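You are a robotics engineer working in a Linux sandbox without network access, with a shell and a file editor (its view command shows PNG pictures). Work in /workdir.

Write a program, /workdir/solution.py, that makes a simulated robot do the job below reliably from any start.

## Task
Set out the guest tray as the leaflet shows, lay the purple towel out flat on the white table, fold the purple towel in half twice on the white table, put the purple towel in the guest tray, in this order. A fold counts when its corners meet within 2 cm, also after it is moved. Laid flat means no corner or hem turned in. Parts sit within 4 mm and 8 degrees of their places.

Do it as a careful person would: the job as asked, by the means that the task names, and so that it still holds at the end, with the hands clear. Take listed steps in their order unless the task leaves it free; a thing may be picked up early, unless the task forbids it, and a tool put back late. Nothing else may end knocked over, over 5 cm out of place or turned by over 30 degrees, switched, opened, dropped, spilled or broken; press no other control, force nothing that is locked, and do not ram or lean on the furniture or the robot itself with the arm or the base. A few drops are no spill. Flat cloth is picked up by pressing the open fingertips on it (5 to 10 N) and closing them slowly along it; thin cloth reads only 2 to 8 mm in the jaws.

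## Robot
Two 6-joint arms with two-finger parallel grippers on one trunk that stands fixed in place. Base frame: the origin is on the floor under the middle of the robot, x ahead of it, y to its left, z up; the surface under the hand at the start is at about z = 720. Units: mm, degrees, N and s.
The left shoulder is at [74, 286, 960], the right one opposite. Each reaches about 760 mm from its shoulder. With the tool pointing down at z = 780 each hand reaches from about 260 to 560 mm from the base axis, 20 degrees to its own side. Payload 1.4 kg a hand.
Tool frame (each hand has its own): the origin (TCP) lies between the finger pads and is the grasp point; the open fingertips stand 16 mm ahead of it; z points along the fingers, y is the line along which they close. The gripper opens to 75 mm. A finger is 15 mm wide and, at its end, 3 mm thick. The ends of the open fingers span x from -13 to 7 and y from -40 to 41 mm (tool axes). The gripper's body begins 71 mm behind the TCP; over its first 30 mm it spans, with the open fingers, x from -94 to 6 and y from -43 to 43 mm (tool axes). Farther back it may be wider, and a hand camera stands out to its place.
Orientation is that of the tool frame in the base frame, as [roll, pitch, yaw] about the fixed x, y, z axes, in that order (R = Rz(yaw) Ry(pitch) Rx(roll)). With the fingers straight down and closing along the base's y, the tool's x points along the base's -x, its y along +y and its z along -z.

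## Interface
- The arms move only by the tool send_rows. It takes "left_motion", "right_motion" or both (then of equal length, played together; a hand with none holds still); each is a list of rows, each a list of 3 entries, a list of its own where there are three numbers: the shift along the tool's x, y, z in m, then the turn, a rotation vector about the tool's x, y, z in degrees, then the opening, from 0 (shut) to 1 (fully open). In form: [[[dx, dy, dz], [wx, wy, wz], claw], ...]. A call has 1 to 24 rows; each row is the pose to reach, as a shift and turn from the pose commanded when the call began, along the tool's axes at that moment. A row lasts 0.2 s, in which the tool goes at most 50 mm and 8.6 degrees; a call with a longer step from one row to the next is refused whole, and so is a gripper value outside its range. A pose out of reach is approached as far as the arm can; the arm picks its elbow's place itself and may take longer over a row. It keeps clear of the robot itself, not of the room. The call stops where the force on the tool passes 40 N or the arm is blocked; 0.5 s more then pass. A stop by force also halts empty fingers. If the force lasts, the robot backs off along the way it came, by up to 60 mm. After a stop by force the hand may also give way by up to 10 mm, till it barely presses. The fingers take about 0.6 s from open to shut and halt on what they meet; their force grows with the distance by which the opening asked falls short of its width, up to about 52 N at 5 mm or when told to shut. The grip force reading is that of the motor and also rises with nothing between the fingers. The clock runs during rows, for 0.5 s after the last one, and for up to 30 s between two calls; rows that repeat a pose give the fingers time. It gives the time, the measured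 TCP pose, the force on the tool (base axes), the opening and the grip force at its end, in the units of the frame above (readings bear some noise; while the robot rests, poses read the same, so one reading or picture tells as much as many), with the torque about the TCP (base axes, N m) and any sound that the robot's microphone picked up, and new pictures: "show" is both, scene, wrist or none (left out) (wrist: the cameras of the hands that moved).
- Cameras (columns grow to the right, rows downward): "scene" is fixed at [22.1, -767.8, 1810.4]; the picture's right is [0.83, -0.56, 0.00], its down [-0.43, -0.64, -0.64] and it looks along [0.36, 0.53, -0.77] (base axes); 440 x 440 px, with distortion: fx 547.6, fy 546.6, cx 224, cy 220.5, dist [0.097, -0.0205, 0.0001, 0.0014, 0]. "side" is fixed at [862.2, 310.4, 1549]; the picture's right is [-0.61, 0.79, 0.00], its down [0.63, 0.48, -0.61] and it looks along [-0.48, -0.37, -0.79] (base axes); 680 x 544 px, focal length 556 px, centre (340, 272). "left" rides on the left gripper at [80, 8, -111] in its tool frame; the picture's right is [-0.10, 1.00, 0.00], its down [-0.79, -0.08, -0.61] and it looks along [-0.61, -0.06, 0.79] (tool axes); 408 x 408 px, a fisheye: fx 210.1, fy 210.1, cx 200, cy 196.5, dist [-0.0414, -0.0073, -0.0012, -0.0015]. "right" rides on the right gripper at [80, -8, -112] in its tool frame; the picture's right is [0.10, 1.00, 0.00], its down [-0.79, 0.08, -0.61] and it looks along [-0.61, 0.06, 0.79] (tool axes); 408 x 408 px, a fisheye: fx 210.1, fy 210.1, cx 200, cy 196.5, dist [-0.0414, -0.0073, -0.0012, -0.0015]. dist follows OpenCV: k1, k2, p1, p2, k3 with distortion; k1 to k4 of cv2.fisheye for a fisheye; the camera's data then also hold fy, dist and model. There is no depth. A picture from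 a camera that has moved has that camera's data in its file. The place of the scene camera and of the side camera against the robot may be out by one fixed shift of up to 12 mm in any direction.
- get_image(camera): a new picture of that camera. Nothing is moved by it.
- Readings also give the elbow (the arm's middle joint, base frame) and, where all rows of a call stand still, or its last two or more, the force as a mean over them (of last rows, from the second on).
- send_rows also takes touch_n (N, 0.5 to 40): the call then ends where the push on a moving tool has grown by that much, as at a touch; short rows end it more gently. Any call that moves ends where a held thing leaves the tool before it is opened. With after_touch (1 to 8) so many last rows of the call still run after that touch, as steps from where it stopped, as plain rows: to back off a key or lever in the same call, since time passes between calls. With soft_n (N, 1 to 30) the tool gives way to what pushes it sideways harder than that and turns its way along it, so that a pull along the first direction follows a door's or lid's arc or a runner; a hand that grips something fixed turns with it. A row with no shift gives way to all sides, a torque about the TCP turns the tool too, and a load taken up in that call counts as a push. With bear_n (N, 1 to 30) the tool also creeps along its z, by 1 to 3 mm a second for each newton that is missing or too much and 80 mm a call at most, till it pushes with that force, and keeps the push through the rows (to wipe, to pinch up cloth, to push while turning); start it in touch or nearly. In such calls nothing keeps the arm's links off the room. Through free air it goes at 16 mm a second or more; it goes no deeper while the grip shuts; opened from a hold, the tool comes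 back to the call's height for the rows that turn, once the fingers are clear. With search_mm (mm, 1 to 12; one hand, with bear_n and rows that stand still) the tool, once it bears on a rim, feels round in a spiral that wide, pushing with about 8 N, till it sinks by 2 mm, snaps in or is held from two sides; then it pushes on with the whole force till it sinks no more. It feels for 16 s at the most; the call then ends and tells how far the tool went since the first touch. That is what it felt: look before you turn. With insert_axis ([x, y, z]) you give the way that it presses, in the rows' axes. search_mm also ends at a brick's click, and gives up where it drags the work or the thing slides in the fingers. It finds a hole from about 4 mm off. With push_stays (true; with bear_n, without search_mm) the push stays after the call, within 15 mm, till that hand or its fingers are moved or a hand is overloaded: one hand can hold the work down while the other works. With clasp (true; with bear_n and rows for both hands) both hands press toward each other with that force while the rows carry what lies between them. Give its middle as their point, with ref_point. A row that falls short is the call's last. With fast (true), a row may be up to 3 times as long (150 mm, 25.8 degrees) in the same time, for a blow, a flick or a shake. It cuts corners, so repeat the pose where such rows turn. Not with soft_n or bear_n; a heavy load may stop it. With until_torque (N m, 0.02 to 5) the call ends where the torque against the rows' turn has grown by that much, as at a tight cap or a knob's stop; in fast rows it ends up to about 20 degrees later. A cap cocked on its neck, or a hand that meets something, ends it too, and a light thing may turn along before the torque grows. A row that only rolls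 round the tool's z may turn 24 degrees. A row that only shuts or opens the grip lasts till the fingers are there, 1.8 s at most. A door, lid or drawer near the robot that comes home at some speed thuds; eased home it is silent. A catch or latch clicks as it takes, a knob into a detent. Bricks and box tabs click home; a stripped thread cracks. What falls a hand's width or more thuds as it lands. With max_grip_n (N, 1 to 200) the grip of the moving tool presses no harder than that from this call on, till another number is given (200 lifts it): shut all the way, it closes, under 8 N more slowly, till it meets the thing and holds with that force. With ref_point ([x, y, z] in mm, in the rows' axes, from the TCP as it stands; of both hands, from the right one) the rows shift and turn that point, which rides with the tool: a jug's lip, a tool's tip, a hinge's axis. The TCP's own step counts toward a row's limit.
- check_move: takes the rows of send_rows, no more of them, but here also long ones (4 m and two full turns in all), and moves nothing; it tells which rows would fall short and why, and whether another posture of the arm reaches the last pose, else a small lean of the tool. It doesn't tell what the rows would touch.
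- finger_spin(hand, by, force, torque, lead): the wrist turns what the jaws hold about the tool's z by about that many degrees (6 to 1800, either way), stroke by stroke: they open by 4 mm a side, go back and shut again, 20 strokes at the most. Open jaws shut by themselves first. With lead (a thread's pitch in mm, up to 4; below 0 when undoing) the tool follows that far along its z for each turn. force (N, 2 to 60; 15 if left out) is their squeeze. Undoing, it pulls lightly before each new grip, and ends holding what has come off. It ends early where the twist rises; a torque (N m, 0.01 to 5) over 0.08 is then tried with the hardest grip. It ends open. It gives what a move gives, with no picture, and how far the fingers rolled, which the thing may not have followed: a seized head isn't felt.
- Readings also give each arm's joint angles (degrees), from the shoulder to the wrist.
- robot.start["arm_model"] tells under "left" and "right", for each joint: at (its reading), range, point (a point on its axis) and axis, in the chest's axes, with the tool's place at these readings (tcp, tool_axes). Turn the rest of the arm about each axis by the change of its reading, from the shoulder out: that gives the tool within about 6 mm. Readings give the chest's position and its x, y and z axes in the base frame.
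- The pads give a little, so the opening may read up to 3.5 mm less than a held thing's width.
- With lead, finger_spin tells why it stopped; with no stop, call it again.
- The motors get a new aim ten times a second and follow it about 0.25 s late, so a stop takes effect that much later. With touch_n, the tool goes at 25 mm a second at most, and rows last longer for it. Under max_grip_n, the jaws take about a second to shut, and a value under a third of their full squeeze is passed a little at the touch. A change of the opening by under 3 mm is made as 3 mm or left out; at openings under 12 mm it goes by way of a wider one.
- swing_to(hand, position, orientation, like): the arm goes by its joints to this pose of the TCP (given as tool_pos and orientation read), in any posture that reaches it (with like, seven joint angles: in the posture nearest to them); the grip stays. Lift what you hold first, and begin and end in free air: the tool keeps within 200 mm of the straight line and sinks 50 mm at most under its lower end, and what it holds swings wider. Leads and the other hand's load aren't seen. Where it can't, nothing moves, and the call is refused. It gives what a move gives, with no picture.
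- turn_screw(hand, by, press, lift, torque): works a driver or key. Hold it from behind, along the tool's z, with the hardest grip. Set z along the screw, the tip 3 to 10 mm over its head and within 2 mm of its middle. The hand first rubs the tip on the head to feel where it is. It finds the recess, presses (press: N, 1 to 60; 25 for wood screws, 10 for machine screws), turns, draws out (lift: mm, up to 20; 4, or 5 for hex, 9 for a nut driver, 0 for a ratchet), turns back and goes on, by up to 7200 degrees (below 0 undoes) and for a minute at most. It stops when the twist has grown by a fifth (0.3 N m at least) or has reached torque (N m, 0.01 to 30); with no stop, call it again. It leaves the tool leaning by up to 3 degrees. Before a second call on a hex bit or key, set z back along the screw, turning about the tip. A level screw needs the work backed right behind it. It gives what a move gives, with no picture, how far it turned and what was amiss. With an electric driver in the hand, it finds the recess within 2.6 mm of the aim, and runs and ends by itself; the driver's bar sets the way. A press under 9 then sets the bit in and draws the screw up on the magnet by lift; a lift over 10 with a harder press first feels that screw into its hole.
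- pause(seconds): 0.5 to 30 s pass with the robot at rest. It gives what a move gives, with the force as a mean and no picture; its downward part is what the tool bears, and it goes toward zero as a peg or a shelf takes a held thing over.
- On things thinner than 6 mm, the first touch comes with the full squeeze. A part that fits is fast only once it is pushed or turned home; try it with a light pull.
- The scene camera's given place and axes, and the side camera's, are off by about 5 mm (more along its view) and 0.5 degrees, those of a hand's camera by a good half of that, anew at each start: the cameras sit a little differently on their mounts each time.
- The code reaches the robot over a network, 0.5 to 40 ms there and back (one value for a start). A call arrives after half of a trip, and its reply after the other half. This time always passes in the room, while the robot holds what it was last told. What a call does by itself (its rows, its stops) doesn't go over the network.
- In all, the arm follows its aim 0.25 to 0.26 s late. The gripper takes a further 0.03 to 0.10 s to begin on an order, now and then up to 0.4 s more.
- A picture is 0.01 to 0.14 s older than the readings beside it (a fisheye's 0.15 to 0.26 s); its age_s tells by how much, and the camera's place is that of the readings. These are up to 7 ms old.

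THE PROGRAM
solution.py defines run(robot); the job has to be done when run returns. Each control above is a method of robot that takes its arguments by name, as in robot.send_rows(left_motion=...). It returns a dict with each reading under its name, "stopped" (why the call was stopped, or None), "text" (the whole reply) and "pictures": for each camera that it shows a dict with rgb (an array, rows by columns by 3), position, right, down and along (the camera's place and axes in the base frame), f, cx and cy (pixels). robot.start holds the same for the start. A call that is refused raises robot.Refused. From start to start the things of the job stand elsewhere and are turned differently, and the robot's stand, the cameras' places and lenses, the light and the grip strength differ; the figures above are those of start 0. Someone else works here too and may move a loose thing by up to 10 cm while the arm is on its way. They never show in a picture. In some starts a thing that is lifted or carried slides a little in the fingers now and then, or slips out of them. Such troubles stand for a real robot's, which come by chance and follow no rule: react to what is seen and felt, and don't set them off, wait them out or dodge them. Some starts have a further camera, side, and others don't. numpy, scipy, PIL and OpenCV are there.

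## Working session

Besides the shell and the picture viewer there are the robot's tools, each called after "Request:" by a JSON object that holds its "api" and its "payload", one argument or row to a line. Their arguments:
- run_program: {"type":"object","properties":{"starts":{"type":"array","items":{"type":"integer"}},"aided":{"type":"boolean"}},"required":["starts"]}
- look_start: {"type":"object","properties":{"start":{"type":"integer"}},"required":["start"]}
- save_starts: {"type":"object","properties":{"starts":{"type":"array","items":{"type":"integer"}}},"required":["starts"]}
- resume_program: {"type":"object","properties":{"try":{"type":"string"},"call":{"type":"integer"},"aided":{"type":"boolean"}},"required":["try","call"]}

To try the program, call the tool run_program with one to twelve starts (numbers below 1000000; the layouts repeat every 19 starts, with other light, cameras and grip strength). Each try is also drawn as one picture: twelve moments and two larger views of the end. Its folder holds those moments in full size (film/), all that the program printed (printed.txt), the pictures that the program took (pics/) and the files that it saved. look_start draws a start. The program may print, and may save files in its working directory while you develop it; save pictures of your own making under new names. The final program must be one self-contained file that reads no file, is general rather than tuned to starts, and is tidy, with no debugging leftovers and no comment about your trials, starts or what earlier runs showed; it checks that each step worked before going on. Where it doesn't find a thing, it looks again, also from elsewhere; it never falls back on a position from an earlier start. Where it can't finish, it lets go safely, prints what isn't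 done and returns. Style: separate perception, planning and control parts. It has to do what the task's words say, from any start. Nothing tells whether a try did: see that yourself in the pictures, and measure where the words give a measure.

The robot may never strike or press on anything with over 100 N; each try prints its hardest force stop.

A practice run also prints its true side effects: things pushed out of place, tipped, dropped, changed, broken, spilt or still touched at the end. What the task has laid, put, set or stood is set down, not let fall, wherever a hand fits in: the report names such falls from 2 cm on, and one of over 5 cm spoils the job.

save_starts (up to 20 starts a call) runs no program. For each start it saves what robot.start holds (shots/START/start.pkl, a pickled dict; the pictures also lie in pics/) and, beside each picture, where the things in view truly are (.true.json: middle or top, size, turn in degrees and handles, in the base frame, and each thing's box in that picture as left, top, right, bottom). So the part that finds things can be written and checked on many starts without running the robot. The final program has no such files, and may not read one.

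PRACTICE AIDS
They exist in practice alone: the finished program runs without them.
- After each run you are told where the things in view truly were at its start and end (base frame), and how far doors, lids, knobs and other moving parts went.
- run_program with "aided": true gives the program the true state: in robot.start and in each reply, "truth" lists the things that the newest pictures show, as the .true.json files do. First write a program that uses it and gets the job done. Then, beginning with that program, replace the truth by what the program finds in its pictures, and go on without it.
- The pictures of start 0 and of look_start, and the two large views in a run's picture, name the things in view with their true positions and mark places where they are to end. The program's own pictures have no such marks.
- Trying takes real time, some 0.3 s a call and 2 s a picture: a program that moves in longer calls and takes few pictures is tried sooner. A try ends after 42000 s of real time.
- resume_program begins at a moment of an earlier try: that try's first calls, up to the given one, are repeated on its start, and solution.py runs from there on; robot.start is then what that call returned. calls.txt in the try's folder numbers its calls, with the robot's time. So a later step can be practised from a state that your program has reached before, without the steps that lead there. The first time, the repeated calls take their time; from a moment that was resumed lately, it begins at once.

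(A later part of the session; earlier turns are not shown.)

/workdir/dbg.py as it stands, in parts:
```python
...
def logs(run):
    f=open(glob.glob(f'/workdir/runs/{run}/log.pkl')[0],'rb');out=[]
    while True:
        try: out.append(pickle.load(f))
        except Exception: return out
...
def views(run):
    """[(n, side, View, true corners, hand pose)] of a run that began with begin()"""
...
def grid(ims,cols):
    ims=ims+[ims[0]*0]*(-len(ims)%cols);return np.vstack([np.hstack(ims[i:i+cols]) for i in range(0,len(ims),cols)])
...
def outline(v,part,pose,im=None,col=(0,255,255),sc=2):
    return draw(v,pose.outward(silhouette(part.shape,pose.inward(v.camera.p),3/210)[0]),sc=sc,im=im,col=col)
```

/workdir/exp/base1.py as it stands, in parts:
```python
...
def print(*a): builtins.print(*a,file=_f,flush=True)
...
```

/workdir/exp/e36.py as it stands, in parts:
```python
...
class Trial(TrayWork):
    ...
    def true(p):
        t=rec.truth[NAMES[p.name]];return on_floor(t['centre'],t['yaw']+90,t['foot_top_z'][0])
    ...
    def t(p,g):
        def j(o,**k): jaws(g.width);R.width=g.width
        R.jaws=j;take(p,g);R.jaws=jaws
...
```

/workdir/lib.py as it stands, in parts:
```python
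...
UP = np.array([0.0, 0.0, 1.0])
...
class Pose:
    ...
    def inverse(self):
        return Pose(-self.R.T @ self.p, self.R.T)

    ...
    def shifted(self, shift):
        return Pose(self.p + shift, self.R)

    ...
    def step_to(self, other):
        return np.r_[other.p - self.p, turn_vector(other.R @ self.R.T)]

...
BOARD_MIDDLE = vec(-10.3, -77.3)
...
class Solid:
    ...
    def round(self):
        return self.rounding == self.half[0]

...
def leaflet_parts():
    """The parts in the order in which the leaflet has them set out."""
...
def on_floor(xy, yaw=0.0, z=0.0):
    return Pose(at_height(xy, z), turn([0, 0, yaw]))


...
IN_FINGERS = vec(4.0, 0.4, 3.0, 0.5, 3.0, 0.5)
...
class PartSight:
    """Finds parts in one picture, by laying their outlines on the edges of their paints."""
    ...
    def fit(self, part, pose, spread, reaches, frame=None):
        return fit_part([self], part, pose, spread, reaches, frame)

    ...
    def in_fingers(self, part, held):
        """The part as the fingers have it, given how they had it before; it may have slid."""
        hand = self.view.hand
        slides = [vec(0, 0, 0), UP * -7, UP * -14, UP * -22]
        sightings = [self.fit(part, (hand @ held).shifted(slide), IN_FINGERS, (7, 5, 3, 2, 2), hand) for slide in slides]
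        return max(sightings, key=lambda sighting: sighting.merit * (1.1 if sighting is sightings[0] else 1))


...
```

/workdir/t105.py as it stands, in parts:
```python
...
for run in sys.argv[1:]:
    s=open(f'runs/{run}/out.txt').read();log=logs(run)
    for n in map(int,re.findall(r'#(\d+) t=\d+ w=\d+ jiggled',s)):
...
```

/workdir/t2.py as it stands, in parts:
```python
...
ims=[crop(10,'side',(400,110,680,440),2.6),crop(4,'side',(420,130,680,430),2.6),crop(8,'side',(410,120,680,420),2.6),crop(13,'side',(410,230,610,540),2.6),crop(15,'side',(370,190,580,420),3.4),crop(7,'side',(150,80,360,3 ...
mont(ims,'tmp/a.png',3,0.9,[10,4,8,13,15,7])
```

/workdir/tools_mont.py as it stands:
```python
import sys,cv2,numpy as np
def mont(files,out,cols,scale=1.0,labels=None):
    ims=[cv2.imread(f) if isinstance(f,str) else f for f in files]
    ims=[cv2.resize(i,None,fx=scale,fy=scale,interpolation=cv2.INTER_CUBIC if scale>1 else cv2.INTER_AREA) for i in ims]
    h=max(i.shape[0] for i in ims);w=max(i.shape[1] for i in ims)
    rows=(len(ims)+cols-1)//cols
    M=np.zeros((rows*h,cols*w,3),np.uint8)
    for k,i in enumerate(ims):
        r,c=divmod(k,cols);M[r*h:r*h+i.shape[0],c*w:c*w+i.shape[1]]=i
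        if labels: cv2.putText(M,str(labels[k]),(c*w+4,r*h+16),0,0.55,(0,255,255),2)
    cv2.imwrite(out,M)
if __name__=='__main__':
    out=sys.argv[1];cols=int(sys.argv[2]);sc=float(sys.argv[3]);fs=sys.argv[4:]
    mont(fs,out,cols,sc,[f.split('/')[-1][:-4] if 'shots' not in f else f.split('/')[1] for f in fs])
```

```bash
cd /workdir && diff <(sed -n '1,/^# Perception: the towel/p' runs/031_start0/solution.py) <(sed -n '1,/^# Perception: the towel/p' solution.py) | head -40; diff <(sed -n '/^# The job: setting out/,/^# The job: the towel/p' runs/031_start0/solution.py) <(sed -n '/^# The job: setting out/,/^# The job: the towel/p' solution.py) | head -20;  grep -a -h -A1 "shut 3\.\|shut 4\." runs/031_start*/out.txt | grep -a load | cut -c1-120 | awk '{print $4,$5,$6,$7,$12,$16}' | tr '\n' ';'
```

```text
114a115
> BAY_HALF = vec(128.0, 90.0)
load 113 144 [-8,-375,210] [0,0,0] 1;load 93 107 [-10,373,234] [1,-1,0] 1;load 113 139 [-11,-374,206] [1,0,0] 1;load 108 120 [-5,374,233] [0,0,0] 1;load 117 138 [0,-374,210] [0,1,1] 0;load 87 118 [0,372,236] [0,0,1] 1;load 87 117 [-2,372,239] [0,0,1] 1;load 114 140 [10,-372,209] [0,1,1] 1;load 88 113 [-12,375,220] [0,0,1] 1;load 118 138 [7,-373,216] [0,-1,1] 1;load 114 137 [-19,-376,213] [0,0,0] 1;load 95 107 [-24,374,226] [-1,0,0] 1;load 124 144 [-7,-375,205] [1,0,0] 0;load 115 138 [12,-373,205] [2,0,2] 7;load 110 133 [-1,-375,216] [2,-1,1] 0;load 100 108 [-3,373,225] [2,-1,0] 1;load 105 129 [2,373,209] [0,0,0] 1;load 98 125 [-21,374,214] [1,0,1] 1;load 103 128 [-8,373,216] [0,0,1] 0;load 113 137 [-7,-373,212] [0,0,1] 1;load 96 111 [-11,373,236] [-1,0,1] 1;load 109 141 [-16,-375,204] [0,0,0] 1;load 112 140 [-2,-374,203] [1,0,1] 1;load 83 112 [2,373,223] [0,0,0] 0;
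```

```bash
cd /workdir && cat dbg.py | cut -c1-260; sed -n '/^def fit_edges/,/^def measure/p' src/c_camera.py
```

```text
from lib import *
import pickle,glob
from tools_mont import mont
np.set_printoptions(precision=1,suppress=True,linewidth=220)
def logs(run):
    f=open(glob.glob(f'/workdir/runs/{run}/log.pkl')[0],'rb');out=[]
    while True:
        try: out.append(pickle.load(f))
        except Exception: return out
class Done(Exception): pass
class Replay:
    Refused=Done
    def __init__(s,run): s.log=logs(run);s.start=s.log[0][2];s.n=0
    def __getattr__(s,name):
        def call(**kw):
            s.n+=1
            if s.n>=len(s.log) or s.log[s.n][0]!=name: raise Done(f'{s.n} {name}')
            return s.log[s.n][2]
        return call
def draw(view,points=None,sc=2,col=(0,255,255),im=None,px=None):
    if im is None: im=cv2.resize(np.clip(view.rgb[...,::-1],0,255).astype(np.uint8),None,fx=sc,fy=sc,interpolation=cv2.INTER_CUBIC)
    if points is not None: px=view.project(np.array(points))
    if px is not None:
        for u in px.reshape(-1,2): cv2.circle(im,(int((u[0]+.5)*sc),int((u[1]+.5)*sc)),1,col,-1)
    return im
def views(run):
    """[(n, side, View, true corners, hand pose)] of a run that began with begin()"""
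    import os
    fn=f'/workdir/tmp/v_{run}.pkl';log=logs(run)
    rp=Replay(run);body=Body(rp);scene=Scene(body);truth={}
    def tr(res):
        for t in res.get('truth',[]): truth[t['name']]=t
    tr(log[0][2])
    if os.path.exists(fn): saved=pickle.load(open(fn,'rb'))
    else:
        if truth: scene.tray=on_floor(truth['bamboo guest tray']['centre']);scene.board=scene.tray@on_floor(BOARD_MIDDLE)
        for n,(name,kw,res) in enumerate(log[:17]):
            if name=='get_image' and kw['camera'] in('left','right'):
                rp.n=n-1;scene.sight_tray(getattr(body,kw['camera']))
            elif n and 'clock' in res and 'left_tool_pos' in res: body.take(res)
        saved={a.side:(a.model.errors,a.mount.p,a.mount.R) for a in(body.left,body.right)};pickle.dump(saved,open(fn,'wb'))
    for a in(body.left,body.right): a.model.errors=saved[a.side][0];a.mount=Pose(*saved[a.side][1:])
    out=[]
    for n,(name,kw,res) in enumerate(log):
        tr(res)
        if 'left_joint angles' in res and name!='get_image': body.take(res)
        if n>8 and name=='get_image' and kw['camera'] in('left','right'):
            a=getattr(body,kw['camera']);rp.n=n-1
            out.append((n,a.side,a.picture(),np.array(truth['purple towel']['own_corners']) if truth else None,a.pose))
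    return out
def topdown(v,x0,x1,y0,y1,z=724,res=1.0):
    X,Y=np.meshgrid(np.arange(x1,x0,-res),np.arange(y1,y0,-res),indexing='ij');px=v.project(np.stack([X,Y,X*0+z],-1))
    im=np.clip(sample(v.rgb,px),0,255)*(0.3+0.7*v.shows(px))[...,None]
    return np.ascontiguousarray(im[...,::-1].astype(np.uint8)),(lambda p:(int((y1-p[1])/res),int((x1-p[0])/res)))
NAMES={'shampoo bottle':'small shampoo bottle','conditioner bottle':'small conditioner bottle','body wash bottle':'small body wash bottle','lotion bottle':'small lotion bottle','soap dish':'china soap dish','soap':'guest soap','jar':'cotton pad jar','lid':'woo
def shots(run,tags=None,names=None):
    """views of a parts run with .tag .name .truth .n .tray"""
    log=logs(run);T=pickle.load(open(f'/workdir/runs/{run}/tags.pkl','rb'));out=[];W=[]
    for n,(tag,name,cp,cR,mp,mR,op,hp,hR,tray,truth) in T.items():
        if (tags and tag not in tags) or (names and name not in names): continue
        v=View(log[n][2]['pictures']['right'],Pose(cp,cR),Pose(mp,mR),op,W);v.tag,v.name,v.truth,v.n,v.tray,v.run=tag,name,truth,n,on_floor(tray),run;out.append(v)
    return out
def true_pose(v,name):
    t=v.truth[NAMES[name]];return on_floor(t['centre'],t['yaw']+90,t['foot_top_z'][0])
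def grid(ims,cols):
    ims=ims+[ims[0]*0]*(-len(ims)%cols);return np.vstack([np.hstack(ims[i:i+cols]) for i in range(0,len(ims),cols)])
class Sc:
    def __init__(s,v): s.tray=v.tray;s.board=v.tray@on_floor(BOARD_MIDDLE)
def true_parts(v):
    parts=leaflet_parts()
    for p in parts: p.pose=true_pose(v,p.name)
    return parts
def outline(v,part,pose,im=None,col=(0,255,255),sc=2):
    return draw(v,pose.outward(silhouette(part.shape,pose.inward(v.camera.p),3/210)[0]),sc=sc,im=im,col=col)
def fit_edges(edges_at, spread, reaches, start=None):
    """Moves a model till its outline lies on edges in the picture.

    edges_at(values) gives (trace, normals, in_sight, rate): trace(values) are the outline's pixels, and
    rate(spots) tells how much each spot along each normal looks like that edge. The values are expected
    within `spread` of zero; `reaches` are the search lengths in pixels, round by round.
    """
    values = np.zeros(len(spread)) if start is None else np.array(start, float)
    prior = np.diag(1.0 / np.asarray(spread, float) ** 2)
    for reach in reaches:
        trace, normals, in_sight, rate = edges_at(values)
        pixels = trace(values)
        offsets = np.linspace(-reach, reach, 2 * min(int(4 * reach), 20) + 1)
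        rating = rate(pixels[:, None] + normals[:, None] * offsets[None, :, None])
        if reach > 3:
            rating = rating * np.exp(-0.35 * (offsets / reach) ** 2)
        best = rating.argmax(axis=1)
        found = in_sight & (rating.max(axis=1) > 0) & (best > 0) & (best < len(offsets) - 1)
        slopes = np.stack([np.sum((trace(values + 0.1 * axis) - pixels) * normals, axis=1) / 0.1
                           for axis in np.eye(len(values))], axis=1)[found]
        misses = offsets[best][found]
        step = np.zeros(len(values))
        for scale in (reach, reach / 2, reach / 4, reach / 4):
            weights = 1 / (1 + ((misses - slopes @ step) / scale) ** 2) ** 2
            information = slopes.T @ (slopes * weights[:, None])
            step = np.linalg.solve(information + prior, slopes.T @ (weights * misses) - prior @ values)
        values = values + step
    return Fit(values, information, np.sum(np.abs(misses - slopes @ step) < 0.8), in_sight.sum())


def finger_outline(opening, side, heights):
    """Inner edge, outer edge and end of one finger as its own camera sees it, in the tool frame."""
    pad, same = opening / 2, np.ones(len(heights))
    inner = np.c_[np.interp(-heights, -FINGER_Z, FINGER_BACK_X), same * side * (pad + 0.6), heights]
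    outer = np.c_[same * FINGER_FRONT_X, side * (pad + np.interp(-heights, -FINGER_Z, FINGER_OUTER_Y)), heights]
    return inner, outer, (FINGER_END + vec(0, pad, 0)) * vec(1, side, 1)


def measure_mount(view, given):
```

```bash
cd /workdir && cat > t106.py <<'EOF'
from dbg import *
import re,sys
ims=[]
for run in sys.argv[1:]:
    s=open(f'runs/{run}/out.txt').read();V={v[0]:v for v in views(run)};log=logs(run)
    for n in list(map(int,re.findall(r'#(\d+) t=\d+ w=\d+   load',s)))[:4:2]:
        _,_,v,_,hand=V[n];T={t['name']:t for t in log[n][2]['truth']};d=T['china soap dish']
        class S: tray=on_floor(log[0][2]['truth'][[t['name'] for t in log[0][2]['truth']].index('bamboo guest tray')]['centre']);board=tray@on_floor(BOARD_MIDDLE)
        parts=leaflet_parts();dish=parts[4];true=on_floor(d['centre'],d['yaw']+90,d['centre'][2]-8)
        held=v.hand.inverse()@true;ideal=on_floor((0,0),0);P=PartSight(v,S,parts)
        print(run,n,'held',held.p)
        for sl in(0,-7,-14,-22):
            f=P.fit(dish,true.shifted(UP*sl),IN_FINGERS,(7,5,3,2,2),v.hand);print('  ',sl,f.agreeing,f.in_sight,round(f.merit),true.step_to(f.pose))
        f=P.in_fingers(dish,held);im=outline(v,dish,true,sc=3,col=(0,255,0));im=outline(v,dish,f.pose,im,(0,0,255),3);ims.append(im[300:900,150:1100])
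cv2.imwrite('tmp/a.png',grid(ims,2))
EOF
python t106.py 042_start0 042_start2
```

```text
042_start0 38 held [-1.8 33.2 21.9]
   0 102 183 10 [-0.4 -5.   6.  -3.2  0.2  0.5]
   -7 66 121 6 [-0.1 -3.5  1.9  7.1  0.2  0.2]
   -14 65 169 -20 [  0.1  -0.7 -13.9   0.1  -0.1   0.2]
   -22 65 166 -18 [ -0.4   0.2 -15.2   0.9   0.3   0.3]
042_start0 65 held [ -1.8 -42.4  24.4]
   0 125 178 36 [-0.3  3.2 -1.7 15.2  0.4 -0.6]
   -7 76 131 10 [-0.4  2.4 -1.3 13.7  0.3 -0.5]
   -14 75 130 10 [-0.1  3.2 -2.4 14.8  0.1 -0.5]
   -22 66 177 -22 [ 1.2  0.6 -9.8  1.4 -0.7 -0.5]
042_start2 36 held [-1.7 31.5 23.1]
   0 91 189 -4 [-0.6 -6.9  9.1 -5.5  0.4  0.2]
   -7 61 124 -1 [-0.1 -3.4  2.3  7.8  0.2 -0.1]
   -14 108 170 23 [-0.1  1.7 -3.  15.8  0.2 -0.1]
   -22 65 169 -20 [ -0.7  -1.2 -12.5  -0.1   0.5   0.2]
042_start2 61 held [-2.6 30.9 23.7]
   0 98 174 11 [ 0.1  0.7 -1.2 14.6 -0.  -0.2]
   -7 57 122 -4 [ 0.1 -2.1  0.9  9.5  0.1 -0.3]
   -14 82 167 -2 [-0.3  3.3 -6.8 15.1  0.3 -0.2]
   -22 45 163 -36 [ -0.    3.3 -18.9   3.7   0.1  -0.2]
```

View /workdir/tmp/a.png

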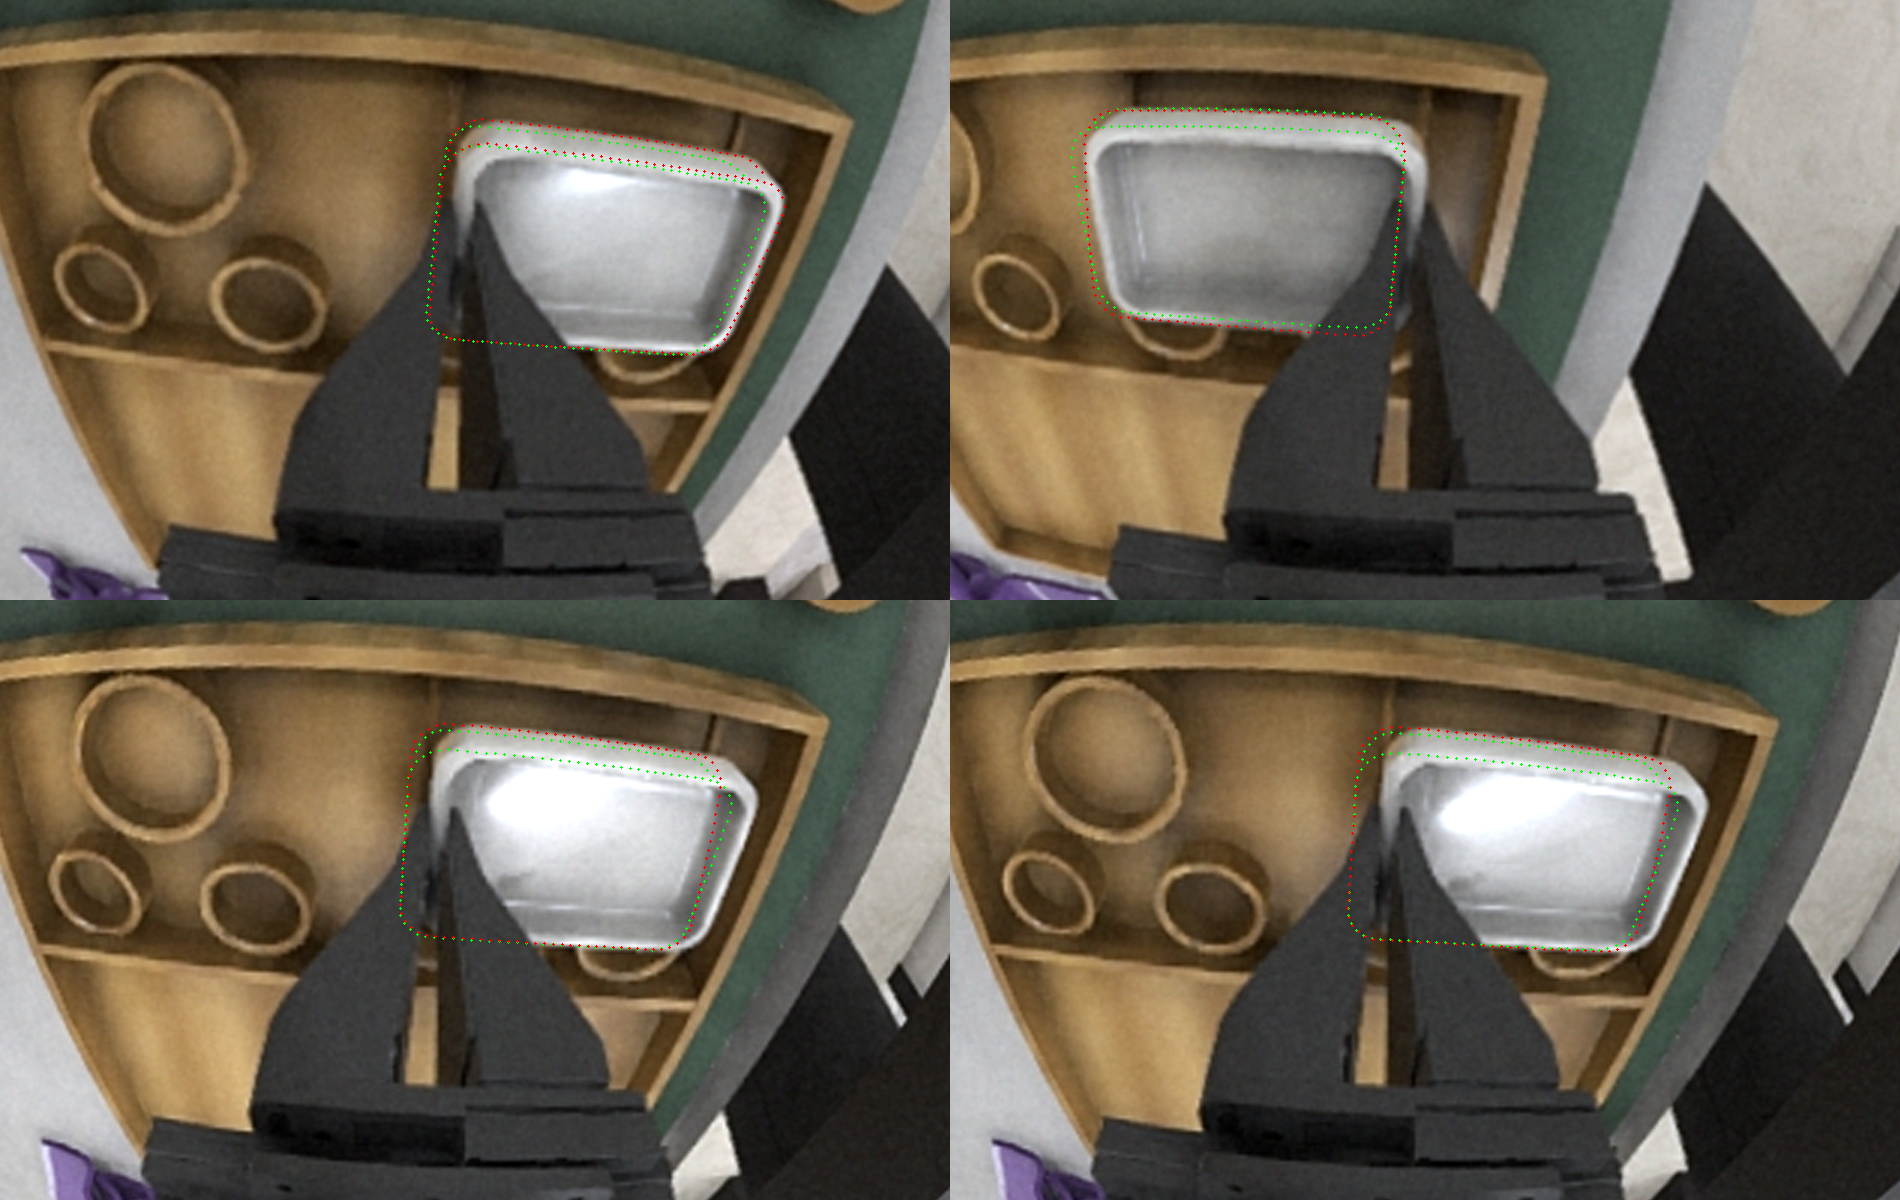

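```bash
cd /workdir && ls && wc -l src/*.py
```

```text
build.py
dbg.py
dry.py
dsum.sh
ed.py
exp
lastrun.py
lib.py
pics
pics.py
runs
shots
solution.py
src
start0
t1.py
t10.py
t100.py
t101.py
t102.py
t103.py
t104.py
t105.py
t106.py
t11.py
t12.py
t13.py
t14.py
t15.py
t16.py
t17.py
t18.py
t2.py
t20.py
t21.py
t22.py
t23.py
t24.py
t25.py
t26.py
t27.py
t28.py
t29.py
t3.py
t30.py
t31.py
t32.py
t33.py
t34.py
t35.py
t36.py
t37.py
t38.py
t39.py
t4.py
t40.py
t41.py
t42.py
t43.py
t44.py
t45.py
t46.py
t47.py
t48.py
t49.py
t5.py
t50.py
t51.py
t52.py
t53.py
t54.py
t55.py
t6.py
t60.py
t61.py
t62.py
t63.py
t64.py
t65.py
t66.py
t67.py
t68.py
t69.py
t7.py
t70.py
t71.py
t72.py
t73.py
t74.py
t75.py
t76.py
t77.py
t78.py
t8.py
t80.py
t81.py
t82.py
t83.py
t84.py
t85.py
t86.py
t87.py
t88.py
t89.py
t9.py
t90.py
t91.py
t92.py
t93.py
t94.py
t95.py
t96.py
t97.py
t98.py
t99.py
tmp
tools_mont.py
    94 src/a_geometry.py
    38 src/b_shapes.py
    86 src/b_shapes_parts.py
   182 src/c_camera.py
   100 src/d_tray.py
   226 src/e_parts.py
   162 src/f_towel.py
   118 src/g_kinematics.py
    55 src/h_plan.py
   183 src/i0_part_plan.py
   284 src/i_towel_plan.py
   226 src/j_control.py
    89 src/k_scene.py
   314 src/l_parts.py
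   286 src/m_towel.py
  2443 total
```

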